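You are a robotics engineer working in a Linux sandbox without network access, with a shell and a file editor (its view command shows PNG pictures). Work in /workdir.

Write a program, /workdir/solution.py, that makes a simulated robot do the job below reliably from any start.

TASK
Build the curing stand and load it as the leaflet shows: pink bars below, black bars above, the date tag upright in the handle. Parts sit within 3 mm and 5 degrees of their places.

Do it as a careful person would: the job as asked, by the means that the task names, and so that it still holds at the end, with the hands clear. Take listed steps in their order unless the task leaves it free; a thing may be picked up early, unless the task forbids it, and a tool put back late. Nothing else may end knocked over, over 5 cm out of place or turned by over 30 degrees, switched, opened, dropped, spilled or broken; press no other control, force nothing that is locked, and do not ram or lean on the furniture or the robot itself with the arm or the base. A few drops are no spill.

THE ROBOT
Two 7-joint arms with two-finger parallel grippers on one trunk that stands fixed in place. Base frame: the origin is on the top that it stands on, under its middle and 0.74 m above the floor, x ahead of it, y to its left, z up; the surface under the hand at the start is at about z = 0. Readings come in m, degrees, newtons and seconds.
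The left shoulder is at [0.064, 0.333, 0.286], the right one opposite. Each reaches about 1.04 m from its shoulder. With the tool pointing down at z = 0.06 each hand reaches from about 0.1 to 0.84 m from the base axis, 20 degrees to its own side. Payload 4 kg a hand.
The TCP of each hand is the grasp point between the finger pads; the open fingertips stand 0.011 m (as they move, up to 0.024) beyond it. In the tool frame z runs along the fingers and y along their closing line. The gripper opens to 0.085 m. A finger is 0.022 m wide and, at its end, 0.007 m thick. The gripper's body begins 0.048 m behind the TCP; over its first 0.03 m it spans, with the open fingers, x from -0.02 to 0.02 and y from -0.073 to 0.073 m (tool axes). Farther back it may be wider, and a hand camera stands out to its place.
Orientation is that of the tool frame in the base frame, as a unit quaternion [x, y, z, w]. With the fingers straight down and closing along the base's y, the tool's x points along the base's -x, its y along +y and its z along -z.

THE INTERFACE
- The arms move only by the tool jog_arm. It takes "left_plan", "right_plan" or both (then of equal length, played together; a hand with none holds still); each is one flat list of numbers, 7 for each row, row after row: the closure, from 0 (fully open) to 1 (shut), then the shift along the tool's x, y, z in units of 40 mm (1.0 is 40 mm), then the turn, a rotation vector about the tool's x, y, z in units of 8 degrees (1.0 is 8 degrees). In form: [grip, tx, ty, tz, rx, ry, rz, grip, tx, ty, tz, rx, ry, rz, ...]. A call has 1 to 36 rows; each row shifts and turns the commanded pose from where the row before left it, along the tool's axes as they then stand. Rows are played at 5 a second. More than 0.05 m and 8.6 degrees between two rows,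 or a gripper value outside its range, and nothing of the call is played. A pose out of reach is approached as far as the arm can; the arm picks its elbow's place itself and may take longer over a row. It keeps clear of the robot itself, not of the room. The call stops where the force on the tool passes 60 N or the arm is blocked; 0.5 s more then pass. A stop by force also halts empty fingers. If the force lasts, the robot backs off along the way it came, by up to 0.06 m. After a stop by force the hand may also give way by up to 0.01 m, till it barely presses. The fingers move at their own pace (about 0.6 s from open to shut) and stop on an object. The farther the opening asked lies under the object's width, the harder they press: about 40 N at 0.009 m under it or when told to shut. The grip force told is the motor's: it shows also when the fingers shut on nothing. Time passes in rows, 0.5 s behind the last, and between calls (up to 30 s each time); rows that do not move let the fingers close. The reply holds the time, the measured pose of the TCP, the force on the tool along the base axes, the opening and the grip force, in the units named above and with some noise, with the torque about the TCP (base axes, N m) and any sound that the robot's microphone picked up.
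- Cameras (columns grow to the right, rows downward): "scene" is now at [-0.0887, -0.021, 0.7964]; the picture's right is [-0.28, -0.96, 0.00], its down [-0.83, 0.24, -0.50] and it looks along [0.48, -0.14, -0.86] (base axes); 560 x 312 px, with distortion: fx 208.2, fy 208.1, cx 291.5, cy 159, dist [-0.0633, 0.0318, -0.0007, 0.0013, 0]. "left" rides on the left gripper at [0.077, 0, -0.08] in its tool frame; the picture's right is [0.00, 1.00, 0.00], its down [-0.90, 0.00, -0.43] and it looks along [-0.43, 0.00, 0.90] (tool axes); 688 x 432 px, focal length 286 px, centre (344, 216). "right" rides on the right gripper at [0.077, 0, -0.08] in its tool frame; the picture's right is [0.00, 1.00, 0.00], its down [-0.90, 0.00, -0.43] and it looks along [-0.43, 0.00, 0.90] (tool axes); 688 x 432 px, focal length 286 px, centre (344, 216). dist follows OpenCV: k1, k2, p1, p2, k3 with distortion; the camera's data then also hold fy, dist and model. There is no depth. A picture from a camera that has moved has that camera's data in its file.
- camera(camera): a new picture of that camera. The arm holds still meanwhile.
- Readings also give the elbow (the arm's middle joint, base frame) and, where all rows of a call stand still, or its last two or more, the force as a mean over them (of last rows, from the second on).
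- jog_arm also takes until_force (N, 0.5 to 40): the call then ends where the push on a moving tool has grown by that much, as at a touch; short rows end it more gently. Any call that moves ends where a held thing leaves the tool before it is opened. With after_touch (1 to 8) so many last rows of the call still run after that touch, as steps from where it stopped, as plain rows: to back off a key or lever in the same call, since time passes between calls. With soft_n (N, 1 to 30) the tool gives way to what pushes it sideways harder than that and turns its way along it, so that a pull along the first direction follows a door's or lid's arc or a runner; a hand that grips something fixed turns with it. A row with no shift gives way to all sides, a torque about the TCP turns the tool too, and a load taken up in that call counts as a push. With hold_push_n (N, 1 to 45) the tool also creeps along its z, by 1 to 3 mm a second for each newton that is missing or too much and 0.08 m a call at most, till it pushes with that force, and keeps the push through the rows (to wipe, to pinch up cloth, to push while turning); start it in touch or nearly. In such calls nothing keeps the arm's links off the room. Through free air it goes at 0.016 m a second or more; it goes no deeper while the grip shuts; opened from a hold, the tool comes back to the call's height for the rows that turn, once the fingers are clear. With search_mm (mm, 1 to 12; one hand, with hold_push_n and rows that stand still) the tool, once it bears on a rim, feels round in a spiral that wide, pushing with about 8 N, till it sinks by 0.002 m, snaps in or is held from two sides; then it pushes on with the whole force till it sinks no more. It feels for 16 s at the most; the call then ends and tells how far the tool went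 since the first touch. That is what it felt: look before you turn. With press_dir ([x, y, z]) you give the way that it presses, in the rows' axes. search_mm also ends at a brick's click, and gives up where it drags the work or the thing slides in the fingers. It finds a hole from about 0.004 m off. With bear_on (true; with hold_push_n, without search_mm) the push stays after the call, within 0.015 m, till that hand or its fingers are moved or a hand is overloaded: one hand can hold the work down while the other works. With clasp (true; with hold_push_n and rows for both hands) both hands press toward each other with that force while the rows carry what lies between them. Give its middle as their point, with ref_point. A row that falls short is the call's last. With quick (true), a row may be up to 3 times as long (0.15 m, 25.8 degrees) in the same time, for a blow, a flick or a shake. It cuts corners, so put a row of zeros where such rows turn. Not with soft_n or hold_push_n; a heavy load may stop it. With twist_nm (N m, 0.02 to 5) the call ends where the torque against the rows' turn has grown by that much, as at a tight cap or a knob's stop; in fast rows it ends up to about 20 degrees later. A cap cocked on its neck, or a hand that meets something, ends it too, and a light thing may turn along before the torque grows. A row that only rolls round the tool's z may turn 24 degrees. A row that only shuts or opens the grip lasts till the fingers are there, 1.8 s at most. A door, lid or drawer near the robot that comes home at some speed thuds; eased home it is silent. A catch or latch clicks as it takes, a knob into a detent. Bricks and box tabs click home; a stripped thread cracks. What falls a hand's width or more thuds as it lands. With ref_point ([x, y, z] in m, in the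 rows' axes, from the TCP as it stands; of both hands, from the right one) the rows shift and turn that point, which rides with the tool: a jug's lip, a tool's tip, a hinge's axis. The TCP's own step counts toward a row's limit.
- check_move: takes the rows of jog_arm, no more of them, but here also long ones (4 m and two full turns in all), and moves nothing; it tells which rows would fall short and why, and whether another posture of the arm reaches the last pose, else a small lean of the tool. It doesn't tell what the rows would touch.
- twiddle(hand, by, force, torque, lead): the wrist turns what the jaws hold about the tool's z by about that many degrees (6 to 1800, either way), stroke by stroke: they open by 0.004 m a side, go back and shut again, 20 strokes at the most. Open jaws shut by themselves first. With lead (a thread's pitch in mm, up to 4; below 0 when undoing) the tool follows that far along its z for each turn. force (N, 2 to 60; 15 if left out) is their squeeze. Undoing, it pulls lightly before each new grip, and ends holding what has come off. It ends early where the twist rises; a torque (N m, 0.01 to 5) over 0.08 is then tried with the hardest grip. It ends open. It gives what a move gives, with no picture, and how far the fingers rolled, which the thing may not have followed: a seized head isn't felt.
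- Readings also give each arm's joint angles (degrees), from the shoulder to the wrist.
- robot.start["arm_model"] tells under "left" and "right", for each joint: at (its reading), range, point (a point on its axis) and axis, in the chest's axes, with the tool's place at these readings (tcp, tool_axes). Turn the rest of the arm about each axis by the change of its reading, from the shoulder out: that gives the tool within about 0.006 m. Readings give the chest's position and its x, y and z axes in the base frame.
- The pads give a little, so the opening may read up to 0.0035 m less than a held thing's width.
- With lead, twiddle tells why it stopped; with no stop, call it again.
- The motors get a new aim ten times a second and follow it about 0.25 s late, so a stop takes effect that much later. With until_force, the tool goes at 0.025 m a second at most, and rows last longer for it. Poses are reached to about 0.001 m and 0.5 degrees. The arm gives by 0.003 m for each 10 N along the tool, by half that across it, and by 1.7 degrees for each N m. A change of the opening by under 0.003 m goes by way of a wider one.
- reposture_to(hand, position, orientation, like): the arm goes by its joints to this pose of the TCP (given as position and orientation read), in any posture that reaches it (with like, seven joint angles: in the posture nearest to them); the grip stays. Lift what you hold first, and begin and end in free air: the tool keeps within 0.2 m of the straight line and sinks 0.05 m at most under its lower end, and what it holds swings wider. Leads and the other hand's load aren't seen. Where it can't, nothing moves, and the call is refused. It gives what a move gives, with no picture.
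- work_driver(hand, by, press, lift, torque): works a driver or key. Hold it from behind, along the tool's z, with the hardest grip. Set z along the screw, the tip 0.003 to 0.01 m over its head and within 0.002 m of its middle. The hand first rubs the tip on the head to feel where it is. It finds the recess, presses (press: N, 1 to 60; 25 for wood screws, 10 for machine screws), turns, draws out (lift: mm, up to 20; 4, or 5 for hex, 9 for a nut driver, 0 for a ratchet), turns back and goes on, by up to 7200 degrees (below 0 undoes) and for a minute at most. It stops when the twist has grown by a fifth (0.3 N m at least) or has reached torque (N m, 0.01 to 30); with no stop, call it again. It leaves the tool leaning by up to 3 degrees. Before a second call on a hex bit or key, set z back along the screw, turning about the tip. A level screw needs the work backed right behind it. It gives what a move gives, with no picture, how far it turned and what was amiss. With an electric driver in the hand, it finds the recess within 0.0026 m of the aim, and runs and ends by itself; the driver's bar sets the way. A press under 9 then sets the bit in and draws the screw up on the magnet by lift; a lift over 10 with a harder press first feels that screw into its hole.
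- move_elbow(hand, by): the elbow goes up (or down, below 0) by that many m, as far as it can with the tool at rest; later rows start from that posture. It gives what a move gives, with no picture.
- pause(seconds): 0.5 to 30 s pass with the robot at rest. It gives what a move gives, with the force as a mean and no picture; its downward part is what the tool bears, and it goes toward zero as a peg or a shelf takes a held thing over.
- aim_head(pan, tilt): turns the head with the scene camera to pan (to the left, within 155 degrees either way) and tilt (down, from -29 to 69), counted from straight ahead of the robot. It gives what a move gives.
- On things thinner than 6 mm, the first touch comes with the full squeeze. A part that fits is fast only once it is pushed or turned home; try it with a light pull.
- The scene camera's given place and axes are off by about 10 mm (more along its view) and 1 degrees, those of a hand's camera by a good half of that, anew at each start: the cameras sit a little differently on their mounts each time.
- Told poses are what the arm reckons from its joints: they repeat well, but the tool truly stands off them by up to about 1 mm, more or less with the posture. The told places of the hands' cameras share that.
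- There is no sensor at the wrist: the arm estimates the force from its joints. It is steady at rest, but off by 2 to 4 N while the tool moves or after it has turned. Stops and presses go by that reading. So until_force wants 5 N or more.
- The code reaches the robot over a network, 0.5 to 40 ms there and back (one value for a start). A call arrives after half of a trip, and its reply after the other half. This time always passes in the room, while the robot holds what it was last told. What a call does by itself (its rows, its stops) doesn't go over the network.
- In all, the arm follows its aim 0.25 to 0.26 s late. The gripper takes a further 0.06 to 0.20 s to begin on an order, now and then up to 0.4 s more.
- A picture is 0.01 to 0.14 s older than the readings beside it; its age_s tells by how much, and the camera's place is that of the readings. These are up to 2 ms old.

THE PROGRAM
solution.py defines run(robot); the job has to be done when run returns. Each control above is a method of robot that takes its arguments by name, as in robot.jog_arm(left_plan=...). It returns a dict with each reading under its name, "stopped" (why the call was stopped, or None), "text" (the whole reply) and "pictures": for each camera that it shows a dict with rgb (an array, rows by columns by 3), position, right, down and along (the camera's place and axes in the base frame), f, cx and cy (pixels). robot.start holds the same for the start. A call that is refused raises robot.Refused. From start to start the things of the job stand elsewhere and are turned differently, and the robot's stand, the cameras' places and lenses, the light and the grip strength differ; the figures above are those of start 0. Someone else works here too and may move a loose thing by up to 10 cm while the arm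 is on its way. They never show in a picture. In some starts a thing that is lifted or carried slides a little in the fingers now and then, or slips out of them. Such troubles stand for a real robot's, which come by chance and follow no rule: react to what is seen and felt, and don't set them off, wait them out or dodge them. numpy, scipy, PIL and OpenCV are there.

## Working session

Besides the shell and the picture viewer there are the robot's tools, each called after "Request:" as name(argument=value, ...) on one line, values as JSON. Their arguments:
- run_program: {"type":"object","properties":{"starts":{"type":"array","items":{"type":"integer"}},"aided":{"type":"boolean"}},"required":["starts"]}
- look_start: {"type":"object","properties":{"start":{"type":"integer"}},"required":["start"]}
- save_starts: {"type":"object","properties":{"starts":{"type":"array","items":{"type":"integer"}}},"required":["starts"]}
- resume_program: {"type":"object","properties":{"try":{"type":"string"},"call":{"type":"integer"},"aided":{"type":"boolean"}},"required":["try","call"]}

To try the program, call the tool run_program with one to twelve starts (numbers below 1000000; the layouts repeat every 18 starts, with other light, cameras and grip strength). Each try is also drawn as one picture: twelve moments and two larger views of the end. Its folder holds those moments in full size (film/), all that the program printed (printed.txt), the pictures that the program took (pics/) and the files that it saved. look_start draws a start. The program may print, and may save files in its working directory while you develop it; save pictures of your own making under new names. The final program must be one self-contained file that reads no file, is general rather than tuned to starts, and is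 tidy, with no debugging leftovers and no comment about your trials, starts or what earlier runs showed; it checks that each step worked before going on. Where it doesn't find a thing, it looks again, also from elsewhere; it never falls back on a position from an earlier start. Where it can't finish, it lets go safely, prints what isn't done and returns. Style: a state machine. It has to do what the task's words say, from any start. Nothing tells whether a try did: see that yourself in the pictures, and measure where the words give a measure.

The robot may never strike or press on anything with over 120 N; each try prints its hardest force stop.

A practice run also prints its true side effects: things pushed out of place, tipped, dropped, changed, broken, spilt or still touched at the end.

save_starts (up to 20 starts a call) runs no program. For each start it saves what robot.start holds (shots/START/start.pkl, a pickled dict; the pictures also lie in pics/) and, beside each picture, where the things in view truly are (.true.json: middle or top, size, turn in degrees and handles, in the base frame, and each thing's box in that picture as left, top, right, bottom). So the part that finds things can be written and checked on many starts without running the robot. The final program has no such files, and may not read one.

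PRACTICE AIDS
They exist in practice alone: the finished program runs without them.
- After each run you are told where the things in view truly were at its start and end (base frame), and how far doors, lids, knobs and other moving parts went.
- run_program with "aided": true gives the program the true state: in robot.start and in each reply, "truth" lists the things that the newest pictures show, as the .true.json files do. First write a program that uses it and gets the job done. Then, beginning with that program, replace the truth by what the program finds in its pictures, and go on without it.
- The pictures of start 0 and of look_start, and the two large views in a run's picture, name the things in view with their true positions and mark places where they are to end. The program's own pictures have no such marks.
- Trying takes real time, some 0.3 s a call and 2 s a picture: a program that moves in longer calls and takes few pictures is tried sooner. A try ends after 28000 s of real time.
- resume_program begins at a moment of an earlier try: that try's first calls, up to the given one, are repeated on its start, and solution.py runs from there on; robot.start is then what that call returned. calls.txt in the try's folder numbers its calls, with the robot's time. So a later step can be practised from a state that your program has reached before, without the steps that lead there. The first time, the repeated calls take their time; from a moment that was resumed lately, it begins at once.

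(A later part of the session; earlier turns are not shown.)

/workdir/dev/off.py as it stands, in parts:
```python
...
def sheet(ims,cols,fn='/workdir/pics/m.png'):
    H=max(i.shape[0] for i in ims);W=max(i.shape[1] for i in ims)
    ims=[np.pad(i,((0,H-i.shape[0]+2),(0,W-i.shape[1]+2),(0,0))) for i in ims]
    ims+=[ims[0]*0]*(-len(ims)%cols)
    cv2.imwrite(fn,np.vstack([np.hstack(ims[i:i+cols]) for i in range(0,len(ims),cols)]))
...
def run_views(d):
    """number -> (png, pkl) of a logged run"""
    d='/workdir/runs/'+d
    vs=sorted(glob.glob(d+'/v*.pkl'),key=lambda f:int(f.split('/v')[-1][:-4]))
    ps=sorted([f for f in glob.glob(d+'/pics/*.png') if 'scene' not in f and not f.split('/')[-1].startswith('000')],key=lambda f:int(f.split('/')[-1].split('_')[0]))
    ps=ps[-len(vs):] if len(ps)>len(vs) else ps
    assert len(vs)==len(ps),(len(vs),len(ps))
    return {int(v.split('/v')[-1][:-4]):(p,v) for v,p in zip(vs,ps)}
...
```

Request:
run_program(starts=[87,88,89,90,91,92,93,94])

```text
start 87: the program ran to its end; ended at 781 s after 426 calls; force stops 0; side effects: none; picture: runs/046_start87/film.png
truly, at the start (base frame, m): upper deck middle [0.236, 0.015, 0.035], turned 88.0 degrees; post middle [0.322, 0.285, 0.077], turned -90.0 degrees; post middle [0.322, 0.35, 0.077], turned -90.0 degrees; post middle [0.322, -0.145, 0.077], turned -90.0 degrees; post middle [0.322, -0.21, 0.077], turned -90.0 degrees; rose soap middle [0.559, 0.586, 0.042], turned 104.0 degrees; rose soap middle [0.539, -0.239, 0.042], turned 86.0 degrees; rose soap middle [0.476, 0.268, 0.051], turned 167.0 degrees; rose soap middle [0.105, -0.199, 0.042], turned 131.0 degrees; charcoal soap middle [0.427, -0.216, 0.051], turned 128.0 degrees; charcoal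 soap middle [0.227, 0.327, 0.051], turned -123.0 degrees; charcoal soap middle [0.361, -0.346, 0.051], turned 115.0 degrees; charcoal soap middle [0.358, 0.468, 0.051], turned -99.0 degrees; date tag middle [0.25, -0.177, 0.036], turned -90.0 degrees; lower deck middle [0.442, 0.07, 0.021], turned -90.0 degrees; leaflet middle [0.632, 0.07, 0.133], turned -90.0 degrees
truly, at the end (base frame, m): upper deck middle [0.443, 0.07, 0.159], turned -90.0 degrees; post middle [0.399, -0.065, 0.083], turned -180.0 degrees; post middle [0.485, 0.205, 0.083], turned 167.0 degrees; post middle [0.485, -0.065, 0.083], turned 150.0 degrees; post middle [0.399, 0.205, 0.083], turned 120.0 degrees; rose soap middle [0.443, 0.025, 0.069], turned 180.0 degrees; rose soap middle [0.443, -0.025, 0.069], turned 180.0 degrees; rose soap middle [0.443, 0.115, 0.069], turned -180.0 degrees; rose soap middle [0.442, 0.165, 0.069], turned 0.0 degrees; charcoal soap middle [0.444, -0.024, 0.181], turned -180.0 degrees; charcoal soap middle [0.444, 0.025, 0.181], turned -180.0 degrees; charcoal soap middle [0.443, 0.115, 0.181], turned -180.0 degrees; charcoal soap middle [0.444, 0.166, 0.181], turned 0.0 degrees; date tag middle [0.443, 0.07, 0.196], turned 0.0 degrees; washcloth middle [0.306, -0.803, 0.02], its own corners [[0.313, -0.807, 0.003], [0.36, -0.908, 0.003], [0.207, -0.781, 0.003], [0.35, -0.662, 0.004]], 32% lying open; slat middle [0.147, -0.715, 0.009], turned -92.0 degrees
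carry: the right arm was stopped: stopped in row 8 (right hand): the held thing left the tool; the commanded pose is now the measured one
the stand is built and loaded

start 88: the program ran to its end; ended at 889 s after 499 calls; force stops 0; side effects: none; picture: runs/046_start88/film.png
truly, at the start (base frame, m): upper deck middle [0.306, 0.003, 0.035], turned 88.0 degrees; post middle [0.322, 0.235, 0.077], turned -90.0 degrees; post middle [0.322, 0.3, 0.077], turned -90.0 degrees; post middle [0.322, -0.195, 0.077], turned -90.0 degrees; post middle [0.322, -0.26, 0.077], turned -90.0 degrees; rose soap middle [0.282, 0.37, 0.051], turned 1.0 degrees; rose soap middle [0.372, -0.468, 0.042], turned -132.0 degrees; rose soap middle [0.445, 0.326, 0.051], turned -132.0 degrees; rose soap middle [0.304, -0.322, 0.051], turned 27.0 degrees; charcoal soap middle [0.47, -0.29, 0.051], turned -155.0 degrees; charcoal soap middle [0.334, 0.527, 0.042], turned 113.0 degrees; charcoal soap middle [0.585, -0.348, 0.014], turned -72.0 degrees; charcoal soap middle [0.58, 0.351, 0.014], turned 80.0 degrees; date tag middle [0.25, -0.227, 0.036], turned -90.0 degrees; leaflet middle [0.632, 0.02, 0.133], turned -90.0 degrees; lower deck middle [0.442, 0.02, 0.021], turned -90.0 degrees
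truly, at the end (base frame, m): upper deck middle [0.441, 0.021, 0.159], turned 90.0 degrees; post middle [0.485, 0.155, 0.083], turned 0.0 degrees; post middle [0.399, 0.155, 0.083], turned -180.0 degrees; post middle [0.399, -0.115, 0.083], turned 150.0 degrees; rose soap middle [0.442, 0.115, 0.069], turned 0.0 degrees; rose soap middle [0.442, -0.025, 0.069], turned 0.0 degrees; rose soap middle [0.441, 0.066, 0.069], turned -180.0 degrees; rose soap middle [0.443, -0.075, 0.069], turned 0.0 degrees; charcoal soap middle [0.441, -0.074, 0.181], turned 180.0 degrees; charcoal soap middle [0.442, 0.116, 0.181], turned -180.0 degrees; charcoal soap middle [0.442, -0.024, 0.181], turned 0.0 degrees; charcoal soap middle [0.442, 0.066, 0.181], turned 1.0 degrees; date tag middle [0.441, 0.021, 0.196], turned 180.0 degrees; washcloth middle [0.306, -0.853, 0.02], its own corners [[0.313, -0.857, 0.003], [0.36, -0.958, 0.003], [0.207, -0.831, 0.003], [0.35, -0.712, 0.004]], 32% lying open; slat middle [0.147, -0.765, 0.009], turned -92.0 degrees
the stand is built and loaded

start 89: the program ran to its end; ended at 805 s after 453 calls; force stops 0; side effects: none; picture: runs/046_start89/film.png
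truly, at the start (base frame, m): upper deck middle [0.21, 0.082, 0.035], turned 139.0 degrees; post middle [0.322, 0.285, 0.077], turned -90.0 degrees; post middle [0.322, 0.35, 0.077], turned -90.0 degrees; post middle [0.322, -0.145, 0.077], turned -90.0 degrees; post middle [0.322, -0.21, 0.077], turned -90.0 degrees; rose soap middle [0.279, 0.447, 0.051], turned 92.0 degrees; rose soap middle [0.23, -0.12, 0.051], turned -6.0 degrees; rose soap middle [0.38, 0.377, 0.051], turned -111.0 degrees; rose soap middle [0.342, -0.285, 0.051], turned -166.0 degrees; charcoal soap middle [0.453, -0.321, 0.051], turned -150.0 degrees; charcoal soap middle [0.572, 0.389, 0.014], turned 55.0 degrees; charcoal soap middle [0.09, -0.149, 0.042], turned 101.0 degrees; charcoal soap middle [0.425, 0.49, 0.051], turned 102.0 degrees; date tag middle [0.25, -0.177, 0.036], turned -90.0 degrees; leaflet middle [0.632, 0.072, 0.133], turned -90.0 degrees; lower deck middle [0.442, 0.07, 0.021], turned -90.0 degrees
truly, at the end (base frame, m): upper deck middle [0.442, 0.07, 0.159], turned 90.0 degrees; post middle [0.399, -0.065, 0.083], turned 180.0 degrees; post middle [0.485, 0.205, 0.083], turned 180.0 degrees; post middle [0.399, 0.205, 0.083], turned -30.0 degrees; rose soap middle [0.442, 0.026, 0.069], turned 0.0 degrees; rose soap middle [0.443, 0.115, 0.069], turned -180.0 degrees; rose soap middle [0.443, 0.165, 0.069], turned 180.0 degrees; rose soap middle [0.443, -0.025, 0.069], turned 180.0 degrees; charcoal soap middle [0.442, -0.025, 0.181], turned 179.0 degrees; charcoal soap middle [0.442, 0.025, 0.181], turned 0.0 degrees; charcoal soap middle [0.443, 0.115, 0.181], turned 179.0 degrees; charcoal soap middle [0.443, 0.166, 0.181], turned 180.0 degrees; date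 tag middle [0.442, 0.071, 0.196], turned 0.0 degrees; washcloth middle [0.306, -0.803, 0.02], its own corners [[0.313, -0.807, 0.003], [0.36, -0.908, 0.003], [0.207, -0.781, 0.003], [0.35, -0.662, 0.004]], 32% lying open; slat middle [0.147, -0.715, 0.009], turned -92.0 degrees
the stand is built and loaded

start 90: the program ran to its end; ended at 742 s after 428 calls; force stops 0; side effects: none; picture: runs/046_start90/film.png
truly, at the start (base frame, m): upper deck middle [0.232, -0.13, 0.035], turned -90.0 degrees; post middle [0.272, 0.085, 0.077], turned -90.0 degrees; post middle [0.272, 0.15, 0.077], turned -90.0 degrees; post middle [0.272, -0.345, 0.077], turned -90.0 degrees; post middle [0.272, -0.41, 0.077], turned -90.0 degrees; rose soap middle [0.356, 0.377, 0.042], turned -85.0 degrees; rose soap middle [0.111, -0.183, 0.042], turned 64.0 degrees; rose soap middle [0.334, 0.206, 0.051], turned 42.0 degrees; rose soap middle [0.505, -0.599, 0.014], turned 40.0 degrees; charcoal soap middle [0.193, -0.504, 0.051], turned -36.0 degrees; charcoal soap middle [0.424, 0.219, 0.051], turned 164.0 degrees; charcoal soap middle [0.348, -0.338, 0.051], turned -130.0 degrees; charcoal soap middle [0.226, 0.227, 0.051], turned -5.0 degrees; date tag middle [0.2, -0.377, 0.036], turned -90.0 degrees; leaflet middle [0.582, -0.13, 0.133], turned -90.0 degrees; lower deck middle [0.392, -0.13, 0.021], turned -90.0 degrees
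truly, at the end (base frame, m): upper deck middle [0.392, -0.13, 0.159], turned -90.0 degrees; post middle [0.435, 0.005, 0.083], turned -30.0 degrees; post middle [0.349, 0.005, 0.083], turned -150.0 degrees; post middle [0.435, -0.265, 0.083], turned 0.0 degrees; post middle [0.349, -0.265, 0.083], turned -30.0 degrees; rose soap middle [0.393, -0.175, 0.069], turned 1.0 degrees; rose soap middle [0.393, -0.085, 0.069], turned -180.0 degrees; rose soap middle [0.392, -0.035, 0.069], turned 180.0 degrees; rose soap middle [0.392, -0.225, 0.069], turned -180.0 degrees; charcoal soap middle [0.393, -0.225, 0.181], turned 0.0 degrees; charcoal soap middle [0.392, -0.035, 0.181], turned -180.0 degrees; charcoal soap middle [0.392, -0.175, 0.181], turned 0.0 degrees; charcoal soap middle [0.392, -0.085, 0.181], turned 0.0 degrees; date tag middle [0.391, -0.13, 0.196], turned 180.0 degrees; slat middle [0.097, -0.915, 0.009], turned -92.0 degrees; washcloth middle [0.256, -1.004, 0.02], its own corners [[0.264, -1.007, 0.003], [0.31, -1.108, 0.003], [0.157, -0.981, 0.003], [0.3, -0.862, 0.004]], 32% lying open
truly, parts that move: door lever turns from 0 (shut) to 40 (open) degrees: -0 at the start, -0 to -0 on the way, -0 at the end
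the stand is built and loaded

start 91: the program ran to its end; ended at 883 s after 502 calls; force stops 0; side effects: none; picture: runs/046_start91/film.png
truly, at the start (base frame, m): upper deck middle [0.221, 0.223, 0.035], turned 86.0 degrees; post middle [0.322, 0.185, 0.077], turned -90.0 degrees; post middle [0.322, 0.25, 0.077], turned -90.0 degrees; post middle [0.322, -0.245, 0.077], turned -90.0 degrees; post middle [0.322, -0.31, 0.077], turned -90.0 degrees; rose soap middle [0.437, 0.175, 0.051], turned 0.0 degrees; rose soap middle [0.17, -0.072, 0.042], turned 56.0 degrees; rose soap middle [0.404, 0.434, 0.042], turned -151.0 degrees; rose soap middle [0.577, -0.331, 0.014], turned 71.0 degrees; charcoal soap middle [0.162, -0.249, 0.042], turned -133.0 degrees; charcoal soap middle [0.578, 0.284, 0.014], turned 58.0 degrees; charcoal soap middle [0.299, -0.399, 0.051], turned 87.0 degrees; charcoal soap middle [0.356, 0.304, 0.051], turned 8.0 degrees; date tag middle [0.25, -0.277, 0.036], turned -90.0 degrees; leaflet middle [0.632, -0.03, 0.133], turned -90.0 degrees; lower deck middle [0.442, -0.03, 0.021], turned -90.0 degrees
truly, at the end (base frame, m): upper deck middle [0.443, -0.03, 0.159], turned -90.0 degrees; post middle [0.399, 0.105, 0.083], turned -150.0 degrees; post middle [0.485, -0.164, 0.083], turned 120.0 degrees; post middle [0.399, -0.165, 0.083], turned -60.0 degrees; rose soap middle [0.442, 0.015, 0.069], turned 0.0 degrees; rose soap middle [0.442, 0.065, 0.069], turned -180.0 degrees; rose soap middle [0.443, -0.075, 0.069], turned 180.0 degrees; rose soap middle [0.442, -0.125, 0.069], turned 180.0 degrees; charcoal soap middle [0.443, 0.066, 0.181], turned 180.0 degrees; charcoal soap middle [0.444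, -0.124, 0.181], turned 180.0 degrees; charcoal soap middle [0.442, 0.015, 0.181], turned 0.0 degrees; charcoal soap middle [0.444, -0.074, 0.181], turned 0.0 degrees; date tag middle [0.442, -0.029, 0.196], turned 180.0 degrees; slat middle [0.147, -0.815, 0.009], turned -92.0 degrees; washcloth middle [0.306, -0.903, 0.02], its own corners [[0.314, -0.907, 0.003], [0.36, -1.008, 0.003], [0.207, -0.881, 0.003], [0.35, -0.762, 0.004]], 32% lying open
the stand is built and loaded

start 92: the program ran to its end; ended at 763 s after 433 calls; force stops 0; side effects: none; picture: runs/046_start92/film.png
truly, at the start (base frame, m): upper deck middle [0.237, 0.059, 0.035], turned -79.0 degrees; post middle [0.322, 0.285, 0.077], turned -90.0 degrees; post middle [0.322, 0.35, 0.077], turned -90.0 degrees; post middle [0.322, -0.145, 0.077], turned -90.0 degrees; post middle [0.322, -0.21, 0.077], turned -90.0 degrees; rose soap middle [0.623, 0.438, 0.042], turned -142.0 degrees; rose soap middle [0.358, -0.367, 0.049], turned -114.0 degrees; rose soap middle [0.345, 0.551, 0.014], turned -171.0 degrees; rose soap middle [0.445, -0.125, 0.051], turned 29.0 degrees; charcoal soap middle [0.164, -0.281, 0.042], turned -134.0 degrees; charcoal soap middle [0.469, 0.415, 0.051], turned 20.0 degrees; charcoal soap middle [0.375, -0.431, 0.042], turned -180.0 degrees; charcoal soap middle [0.233, 0.35, 0.051], turned 14.0 degrees; date tag middle [0.25, -0.177, 0.036], turned -90.0 degrees; leaflet middle [0.632, 0.07, 0.133], turned -90.0 degrees; lower deck middle [0.442, 0.07, 0.021], turned -90.0 degrees
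truly, at the end (base frame, m): upper deck middle [0.442, 0.07, 0.159], turned 90.0 degrees; post middle [0.399, 0.205, 0.083], turned -150.0 degrees; post middle [0.399, -0.065, 0.083], turned -60.0 degrees; post middle [0.485, 0.205, 0.083], turned -60.0 degrees; rose soap middle [0.442, 0.115, 0.069], turned -180.0 degrees; rose soap middle [0.443, 0.026, 0.069], turned -180.0 degrees; rose soap middle [0.442, 0.166, 0.069], turned 0.0 degrees; rose soap middle [0.442, -0.025, 0.069], turned 0.0 degrees; charcoal soap middle [0.443, 0.115, 0.181], turned -180.0 degrees; charcoal soap middle [0.444, 0.165, 0.181], turned 1.0 degrees; charcoal soap middle [0.443, -0.025, 0.181], turned 180.0 degrees; charcoal soap middle [0.441, 0.026, 0.181], turned 180.0 degrees; date tag middle [0.442, 0.07, 0.196], turned 0.0 degrees; washcloth middle [0.306, -0.803, 0.02], its own corners [[0.313, -0.807, 0.003], [0.36, -0.908, 0.003], [0.207, -0.781, 0.003], [0.35, -0.662, 0.004]], 32% lying open; slat middle [0.147, -0.715, 0.009], turned -92.0 degrees
the stand is built and loaded

start 93: the program ran to its end; ended at 823 s after 464 calls; force stops 0; side effects: none; picture: runs/046_start93/film.png
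truly, at the start (base frame, m): upper deck middle [0.21, 0.079, 0.035], turned -138.0 degrees; post middle [0.322, 0.285, 0.077], turned -90.0 degrees; post middle [0.322, 0.35, 0.077], turned -90.0 degrees; post middle [0.322, -0.145, 0.077], turned -90.0 degrees; post middle [0.322, -0.21, 0.077], turned -90.0 degrees; rose soap middle [0.367, 0.295, 0.051], turned -95.0 degrees; rose soap middle [0.231, -0.269, 0.051], turned 13.0 degrees; rose soap middle [0.413, 0.432, 0.051], turned -42.0 degrees; rose soap middle [0.408, -0.179, 0.051], turned 58.0 degrees; charcoal soap middle [0.586, -0.193, 0.014], turned -78.0 degrees; charcoal soap middle [0.24, 0.38, 0.051], turned 177.0 degrees; charcoal soap middle [0.332, -0.32, 0.051], turned 1.0 degrees; charcoal soap middle [0.332, 0.478, 0.051], turned 101.0 degrees; date tag middle [0.249, -0.177, 0.036], turned -90.0 degrees; lower deck middle [0.442, 0.07, 0.021], turned -90.0 degrees; leaflet middle [0.632, 0.07, 0.133], turned -90.0 degrees
truly, at the end (base frame, m): upper deck middle [0.443, 0.071, 0.159], turned -90.0 degrees; post middle [0.485, 0.205, 0.083], turned -30.0 degrees; post middle [0.399, 0.205, 0.083], turned 180.0 degrees; post middle [0.485, -0.065, 0.083], turned -60.0 degrees; post middle [0.399, -0.065, 0.083], turned 180.0 degrees; rose soap middle [0.441, 0.166, 0.069], turned 0.0 degrees; rose soap middle [0.443, 0.025, 0.069], turned 0.0 degrees; rose soap middle [0.442, 0.115, 0.069], turned 0.0 degrees; rose soap middle [0.442, -0.025, 0.069], turned 0.0 degrees; charcoal soap middle [0.444, 0.115, 0.181], turned 0.0 degrees; charcoal soap middle [0.443, -0.024, 0.181], turned 0.0 degrees; charcoal soap middle [0.442, 0.026, 0.181], turned 180.0 degrees; charcoal soap middle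 [0.444, 0.166, 0.181], turned -180.0 degrees; date tag middle [0.443, 0.071, 0.196], turned 0.0 degrees; washcloth middle [0.306, -0.804, 0.02], its own corners [[0.313, -0.807, 0.003], [0.36, -0.908, 0.003], [0.207, -0.781, 0.003], [0.35, -0.662, 0.004]], 32% lying open; slat middle [0.147, -0.715, 0.009], turned -92.0 degrees
the stand is built and loaded

start 94: the program ran to its end; ended at 752 s after 427 calls; force stops 0; side effects: none; picture: runs/046_start94/film.png
truly, at the start (base frame, m): upper deck middle [0.209, 0.061, 0.035], turned 53.0 degrees; post middle [0.322, 0.285, 0.077], turned -90.0 degrees; post middle [0.322, 0.35, 0.077], turned -90.0 degrees; post middle [0.322, -0.145, 0.077], turned -90.0 degrees; post middle [0.322, -0.21, 0.077], turned -90.0 degrees; rose soap middle [0.259, 0.282, 0.051], turned -2.0 degrees; rose soap middle [0.341, -0.351, 0.051], turned 92.0 degrees; rose soap middle [0.404, 0.357, 0.051], turned 20.0 degrees; rose soap middle [0.122, -0.196, 0.042], turned -64.0 degrees; charcoal soap middle [0.257, -0.302, 0.051], turned 107.0 degrees; charcoal soap middle [0.242, 0.387, 0.051], turned -54.0 degrees; charcoal soap middle [0.4, -0.297, 0.051], turned 76.0 degrees; charcoal soap middle [0.34, 0.432, 0.051], turned 14.0 degrees; date tag middle [0.249, -0.177, 0.036], turned -90.0 degrees; lower deck middle [0.442, 0.07, 0.021], turned -90.0 degrees; leaflet middle [0.632, 0.07, 0.133], turned -90.0 degrees
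truly, at the end (base frame, m): upper deck middle [0.441, 0.07, 0.159], turned 90.0 degrees; post middle [0.399, -0.065, 0.083], turned 161.0 degrees; post middle [0.399, 0.205, 0.083], turned 180.0 degrees; post middle [0.485, -0.065, 0.083], turned -61.0 degrees; post middle [0.485, 0.205, 0.083], turned -60.0 degrees; rose soap middle [0.442, 0.166, 0.069], turned 0.0 degrees; rose soap middle [0.443, 0.025, 0.069], turned 0.0 degrees; rose soap middle [0.443, 0.114, 0.069], turned 0.0 degrees; rose soap middle [0.442, -0.025, 0.069], turned 179.0 degrees; charcoal soap middle [0.443, 0.115, 0.181], turned 180.0 degrees; charcoal soap middle [0.441, 0.026, 0.181], turned 0.0 degrees; charcoal soap middle [0.442, -0.024, 0.181], turned 180.0 degrees; charcoal soap middle [0.442, 0.165, 0.181], turned 0.0 degrees; date tag middle [0.441, 0.07, 0.196], turned 0.0 degrees; washcloth middle [0.306, -0.804, 0.02], its own corners [[0.313, -0.807, 0.003], [0.36, -0.908, 0.003], [0.207, -0.781, 0.003], [0.35, -0.662, 0.004]], 32% lying open; slat middle [0.147, -0.715, 0.009], turned -92.0 degrees
carry: the left arm was stopped: stopped in row 12 (left hand): the held thing left the tool; the commanded pose is now the measured one
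the stand is built and loaded
```

Request:
run_program(starts=[95,96,97,98])

```text
start 95: the program ran to its end; ended at 751 s after 430 calls; force stops 0; side effects: none; picture: runs/047_start95/film.png
truly, at the start (base frame, m): upper deck middle [0.228, 0.005, 0.035], turned 85.0 degrees; post middle [0.272, 0.235, 0.077], turned -90.0 degrees; post middle [0.272, 0.3, 0.077], turned -90.0 degrees; post middle [0.272, -0.195, 0.077], turned -90.0 degrees; post middle [0.272, -0.26, 0.077], turned -90.0 degrees; rose soap middle [0.363, 0.39, 0.051], turned -108.0 degrees; rose soap middle [0.24, -0.46, 0.014], turned -41.0 degrees; rose soap middle [0.361, 0.245, 0.051], turned 58.0 degrees; rose soap middle [0.097, -0.228, 0.042], turned 149.0 degrees; charcoal soap middle [0.342, -0.22, 0.051], turned 86.0 degrees; charcoal soap middle [0.253, 0.401, 0.051], turned -63.0 degrees; charcoal soap middle [0.434, -0.37, 0.051], turned 9.0 degrees; charcoal soap middle [0.43, 0.543, 0.042], turned 95.0 degrees; date tag middle [0.2, -0.227, 0.036], turned -90.0 degrees; leaflet middle [0.584, 0.02, 0.133], turned -90.0 degrees; lower deck middle [0.392, 0.02, 0.021], turned -90.0 degrees
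truly, at the end (base frame, m): upper deck middle [0.393, 0.02, 0.159], turned 90.0 degrees; post middle [0.349, 0.155, 0.083], turned 150.0 degrees; post middle [0.435, 0.155, 0.083], turned 120.0 degrees; post middle [0.349, -0.115, 0.083], turned -90.0 degrees; rose soap middle [0.392, 0.065, 0.069], turned 0.0 degrees; rose soap middle [0.392, -0.075, 0.069], turned -180.0 degrees; rose soap middle [0.392, -0.025, 0.069], turned 0.0 degrees; rose soap middle [0.392, 0.116, 0.069], turned 180.0 degrees; charcoal soap middle [0.393, 0.066, 0.181], turned -180.0 degrees; charcoal soap middle [0.392, 0.116, 0.181], turned 0.0 degrees; charcoal soap middle [0.393, -0.075, 0.181], turned 0.0 degrees; charcoal soap middle [0.393, -0.025, 0.181], turned 0.0 degrees; date tag middle [0.392, 0.02, 0.196], turned -180.0 degrees; washcloth middle [0.256, -0.854, 0.02], its own corners [[0.263, -0.857, 0.003], [0.31, -0.958, 0.003], [0.157, -0.831, 0.003], [0.3, -0.712, 0.004]], 32% lying open; slat middle [0.097, -0.765, 0.009], turned -92.0 degrees
the stand is built and loaded

start 96: the program ran to its end; ended at 874 s after 507 calls; force stops 0; side effects: none; picture: runs/047_start96/film.png
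truly, at the start (base frame, m): upper deck middle [0.151, -0.024, 0.034], turned -76.0 degrees; post middle [0.272, 0.135, 0.077], turned -90.0 degrees; post middle [0.272, 0.2, 0.077], turned -90.0 degrees; post middle [0.272, -0.295, 0.077], turned -90.0 degrees; post middle [0.272, -0.36, 0.077], turned -90.0 degrees; rose soap middle [0.342, 0.224, 0.051], turned 165.0 degrees; rose soap middle [0.404, -0.486, 0.051], turned -38.0 degrees; rose soap middle [0.304, 0.321, 0.051], turned 83.0 degrees; rose soap middle [0.291, -0.456, 0.051], turned -128.0 degrees; charcoal soap middle [0.442, -0.405, 0.051], turned -140.0 degrees; charcoal soap middle [0.52, 0.382, 0.042], turned 146.0 degrees; charcoal soap middle [0.214, -0.41, 0.051], turned 67.0 degrees; charcoal soap middle [0.529, 0.241, 0.014], turned 100.0 degrees; date tag middle [0.2, -0.328, 0.036], turned -90.0 degrees; leaflet middle [0.582, -0.08, 0.133], turned -90.0 degrees; lower deck middle [0.392, -0.08, 0.021], turned -90.0 degrees
truly, at the end (base frame, m): upper deck middle [0.393, -0.08, 0.159], turned -90.0 degrees; post middle [0.349, 0.055, 0.083], turned -91.0 degrees; post middle [0.435, -0.215, 0.083], turned 90.0 degrees; post middle [0.349, -0.215, 0.083], turned -90.0 degrees; post middle [0.435, 0.055, 0.083], turned -150.0 degrees; rose soap middle [0.392, -0.036, 0.069], turned 0.0 degrees; rose soap middle [0.392, 0.016, 0.069], turned 0.0 degrees; rose soap middle [0.391, -0.175, 0.069], turned 180.0 degrees; rose soap middle [0.392, -0.125, 0.069], turned 0.0 degrees; charcoal soap middle [0.394, -0.125, 0.181], turned -180.0 degrees; charcoal soap middle [0.393, 0.015, 0.181], turned -180.0 degrees; charcoal soap middle [0.393, -0.175, 0.181], turned 0.0 degrees; charcoal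 soap middle [0.393, -0.036, 0.181], turned 0.0 degrees; date tag middle [0.392, -0.08, 0.196], turned 0.0 degrees; slat middle [0.097, -0.865, 0.009], turned -92.0 degrees; washcloth middle [0.256, -0.954, 0.02], its own corners [[0.263, -0.957, 0.003], [0.31, -1.058, 0.003], [0.157, -0.931, 0.003], [0.3, -0.812, 0.004]], 32% lying open
align: the pink bar has slid too far in the fingers
the stand is built and loaded

start 97: the program ran to its end; ended at 827 s after 478 calls; force stops 0; side effects: none; picture: runs/047_start97/film.png
truly, at the start (base frame, m): upper deck middle [0.24, 0.046, 0.035], turned -90.0 degrees; post middle [0.322, 0.235, 0.077], turned -90.0 degrees; post middle [0.322, 0.3, 0.077], turned -90.0 degrees; post middle [0.322, -0.195, 0.077], turned -90.0 degrees; post middle [0.322, -0.26, 0.077], turned -90.0 degrees; rose soap middle [0.538, 0.523, 0.042], turned 67.0 degrees; rose soap middle [0.318, -0.339, 0.051], turned 95.0 degrees; rose soap middle [0.238, 0.225, 0.051], turned 179.0 degrees; rose soap middle [0.481, -0.266, 0.051], turned 107.0 degrees; charcoal soap middle [0.159, -0.258, 0.014], turned -77.0 degrees; charcoal soap middle [0.261, 0.348, 0.051], turned -34.0 degrees; charcoal soap middle [0.462, -0.392, 0.051], turned -46.0 degrees; charcoal soap middle [0.446, 0.251, 0.051], turned -21.0 degrees; date tag middle [0.25, -0.228, 0.036], turned -90.0 degrees; leaflet middle [0.632, 0.02, 0.133], turned -90.0 degrees; lower deck middle [0.442, 0.02, 0.021], turned -90.0 degrees
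truly, at the end (base frame, m): upper deck middle [0.443, 0.021, 0.159], turned -90.0 degrees; post middle [0.485, 0.155, 0.083], turned -1.0 degrees; post middle [0.399, 0.155, 0.083], turned -180.0 degrees; post middle [0.485, -0.115, 0.083], turned -60.0 degrees; post middle [0.399, -0.115, 0.083], turned 150.0 degrees; rose soap middle [0.442, 0.115, 0.069], turned 0.0 degrees; rose soap middle [0.442, -0.075, 0.069], turned 180.0 degrees; rose soap middle [0.443, 0.065, 0.069], turned 180.0 degrees; rose soap middle [0.443, -0.025, 0.069], turned -180.0 degrees; charcoal soap middle [0.444, 0.065, 0.181], turned 180.0 degrees; charcoal soap middle [0.442, -0.024, 0.181], turned 180.0 degrees; charcoal soap middle [0.444, -0.074, 0.181], turned 0.0 degrees; charcoal soap middle [0.444, 0.116, 0.181], turned 0.0 degrees; date tag middle [0.442, 0.021, 0.196], turned -180.0 degrees; washcloth middle [0.306, -0.854, 0.02], its own corners [[0.313, -0.857, 0.003], [0.36, -0.958, 0.003], [0.207, -0.831, 0.003], [0.35, -0.712, 0.004]], 32% lying open; slat middle [0.147, -0.765, 0.009], turned -92.0 degrees
carry: the right arm was stopped: stopped in row 8 (right hand): the held thing left the tool; the commanded pose is now the measured one
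the stand is built and loaded

start 98: the program ran to its end; ended at 802 s after 465 calls; force stops 0; side effects: none; picture: runs/047_start98/film.png
truly, at the start (base frame, m): upper deck middle [0.202, -0.037, 0.034], turned 65.0 degrees; post middle [0.322, 0.185, 0.077], turned -90.0 degrees; post middle [0.322, 0.25, 0.077], turned -90.0 degrees; post middle [0.322, -0.245, 0.077], turned -90.0 degrees; post middle [0.322, -0.31, 0.077], turned -90.0 degrees; rose soap middle [0.303, 0.359, 0.051], turned -88.0 degrees; rose soap middle [0.285, -0.25, 0.051], turned -92.0 degrees; rose soap middle [0.483, 0.28, 0.051], turned -177.0 degrees; rose soap middle [0.32, -0.412, 0.051], turned -161.0 degrees; charcoal soap middle [0.509, -0.377, 0.051], turned 44.0 degrees; charcoal soap middle [0.241, 0.165, 0.051], turned 164.0 degrees; charcoal soap middle [0.396, -0.293, 0.051], turned 10.0 degrees; charcoal soap middle [0.391, 0.358, 0.051], turned 126.0 degrees; date tag middle [0.25, -0.277, 0.036], turned -90.0 degrees; lower deck middle [0.442, -0.03, 0.021], turned -90.0 degrees; leaflet middle [0.632, -0.03, 0.133], turned -90.0 degrees
truly, at the end (base frame, m): upper deck middle [0.442, -0.03, 0.159], turned -90.0 degrees; post middle [0.485, 0.105, 0.083], turned 90.0 degrees; post middle [0.399, 0.105, 0.083], turned -150.0 degrees; post middle [0.486, -0.164, 0.083], turned 105.0 degrees; post middle [0.399, -0.165, 0.083], turned 0.0 degrees; rose soap middle [0.442, 0.065, 0.069], turned -180.0 degrees; rose soap middle [0.442, -0.075, 0.069], turned -180.0 degrees; rose soap middle [0.442, 0.015, 0.069], turned -180.0 degrees; rose soap middle [0.443, -0.125, 0.069], turned -180.0 degrees; charcoal soap middle [0.443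, -0.125, 0.181], turned 0.0 degrees; charcoal soap middle [0.442, -0.074, 0.181], turned -180.0 degrees; charcoal soap middle [0.442, 0.015, 0.181], turned 0.0 degrees; charcoal soap middle [0.442, 0.066, 0.181], turned -180.0 degrees; date tag middle [0.441, -0.029, 0.196], turned 0.0 degrees; slat middle [0.147, -0.815, 0.009], turned -92.0 degrees; washcloth middle [0.306, -0.903, 0.02], its own corners [[0.314, -0.907, 0.003], [0.36, -1.008, 0.003], [0.207, -0.881, 0.003], [0.35, -0.762, 0.004]], 32% lying open
grasp: the pink bar has slipped out of the fingers
recover: the left arm was stopped: stopped in row 2 (left hand): the held thing left the tool; the commanded pose is now the measured one
the stand is built and loaded
```

```bash
cd /workdir/dev; cat > t_e.py <<'E'
from off import *
ims=[]
for d in sys.argv[1:]:
    ps=sorted([f for f in glob.glob(d+'/pics/*.png') if 'scene' not in f],key=lambda f:int(f.split('/')[-1].split('_')[0]))
    for f,(a,b) in ((ps[-3],(50,270)),(ps[-2],(90,310))):
        im=cv2.imread(f);im=(255*(im/255.)**0.7).astype('u1')[a:b,140:550].copy()
        cv2.putText(im,d.split('start')[1],(4,18),0,0.6,(0,255,255),2);ims.append(im)
sheet(ims,4,'/workdir/pics/final.png')
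E
python t_e.py ../runs/046_start* ../runs/047_start*; md5sum ../solution.py ../runs/046_start87/solution.py ../runs/047_start98/solution.py
```

```text
4024219b99f9ecd396fe513e1e200ffa  ../solution.py
4024219b99f9ecd396fe513e1e200ffa  ../runs/046_start87/solution.py
4024219b99f9ecd396fe513e1e200ffa  ../runs/047_start98/solution.py
```

View /workdir/pics/final.png

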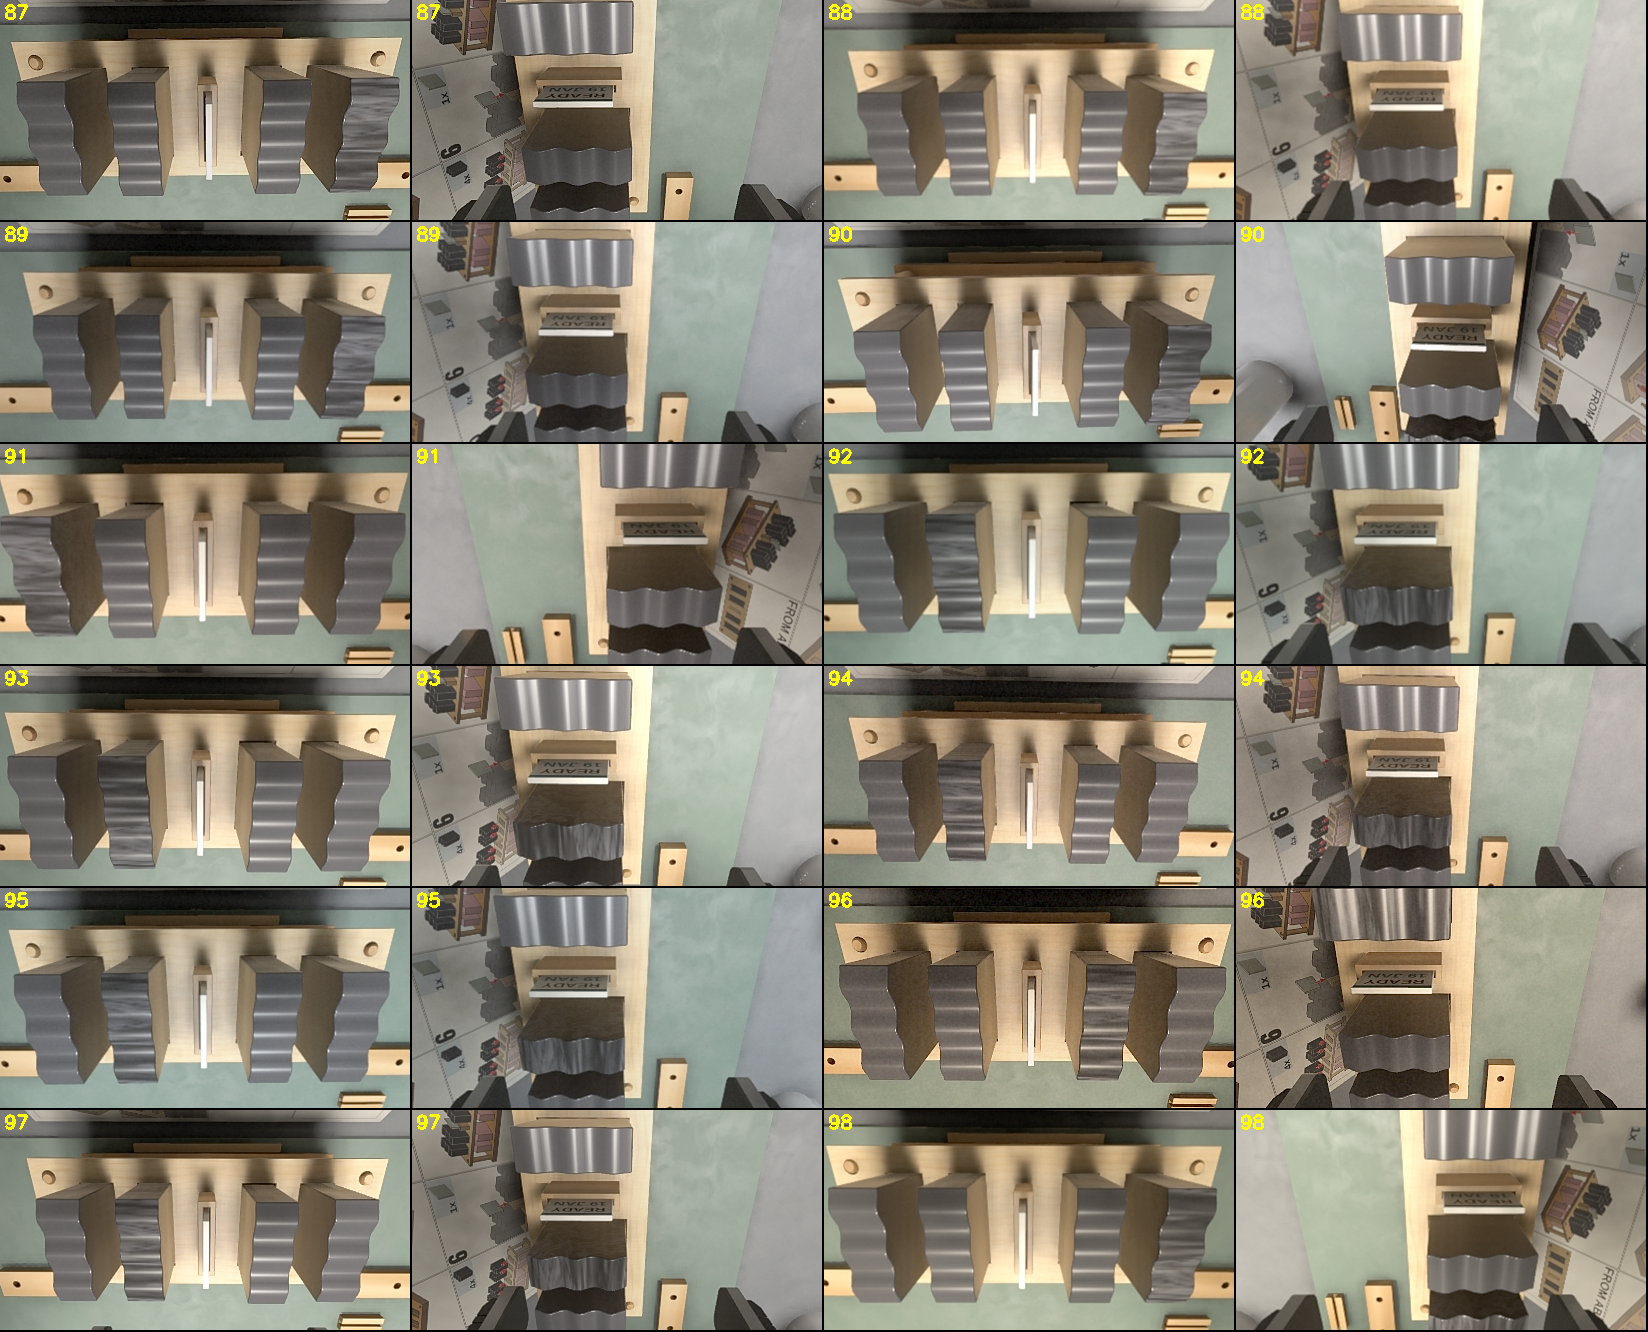

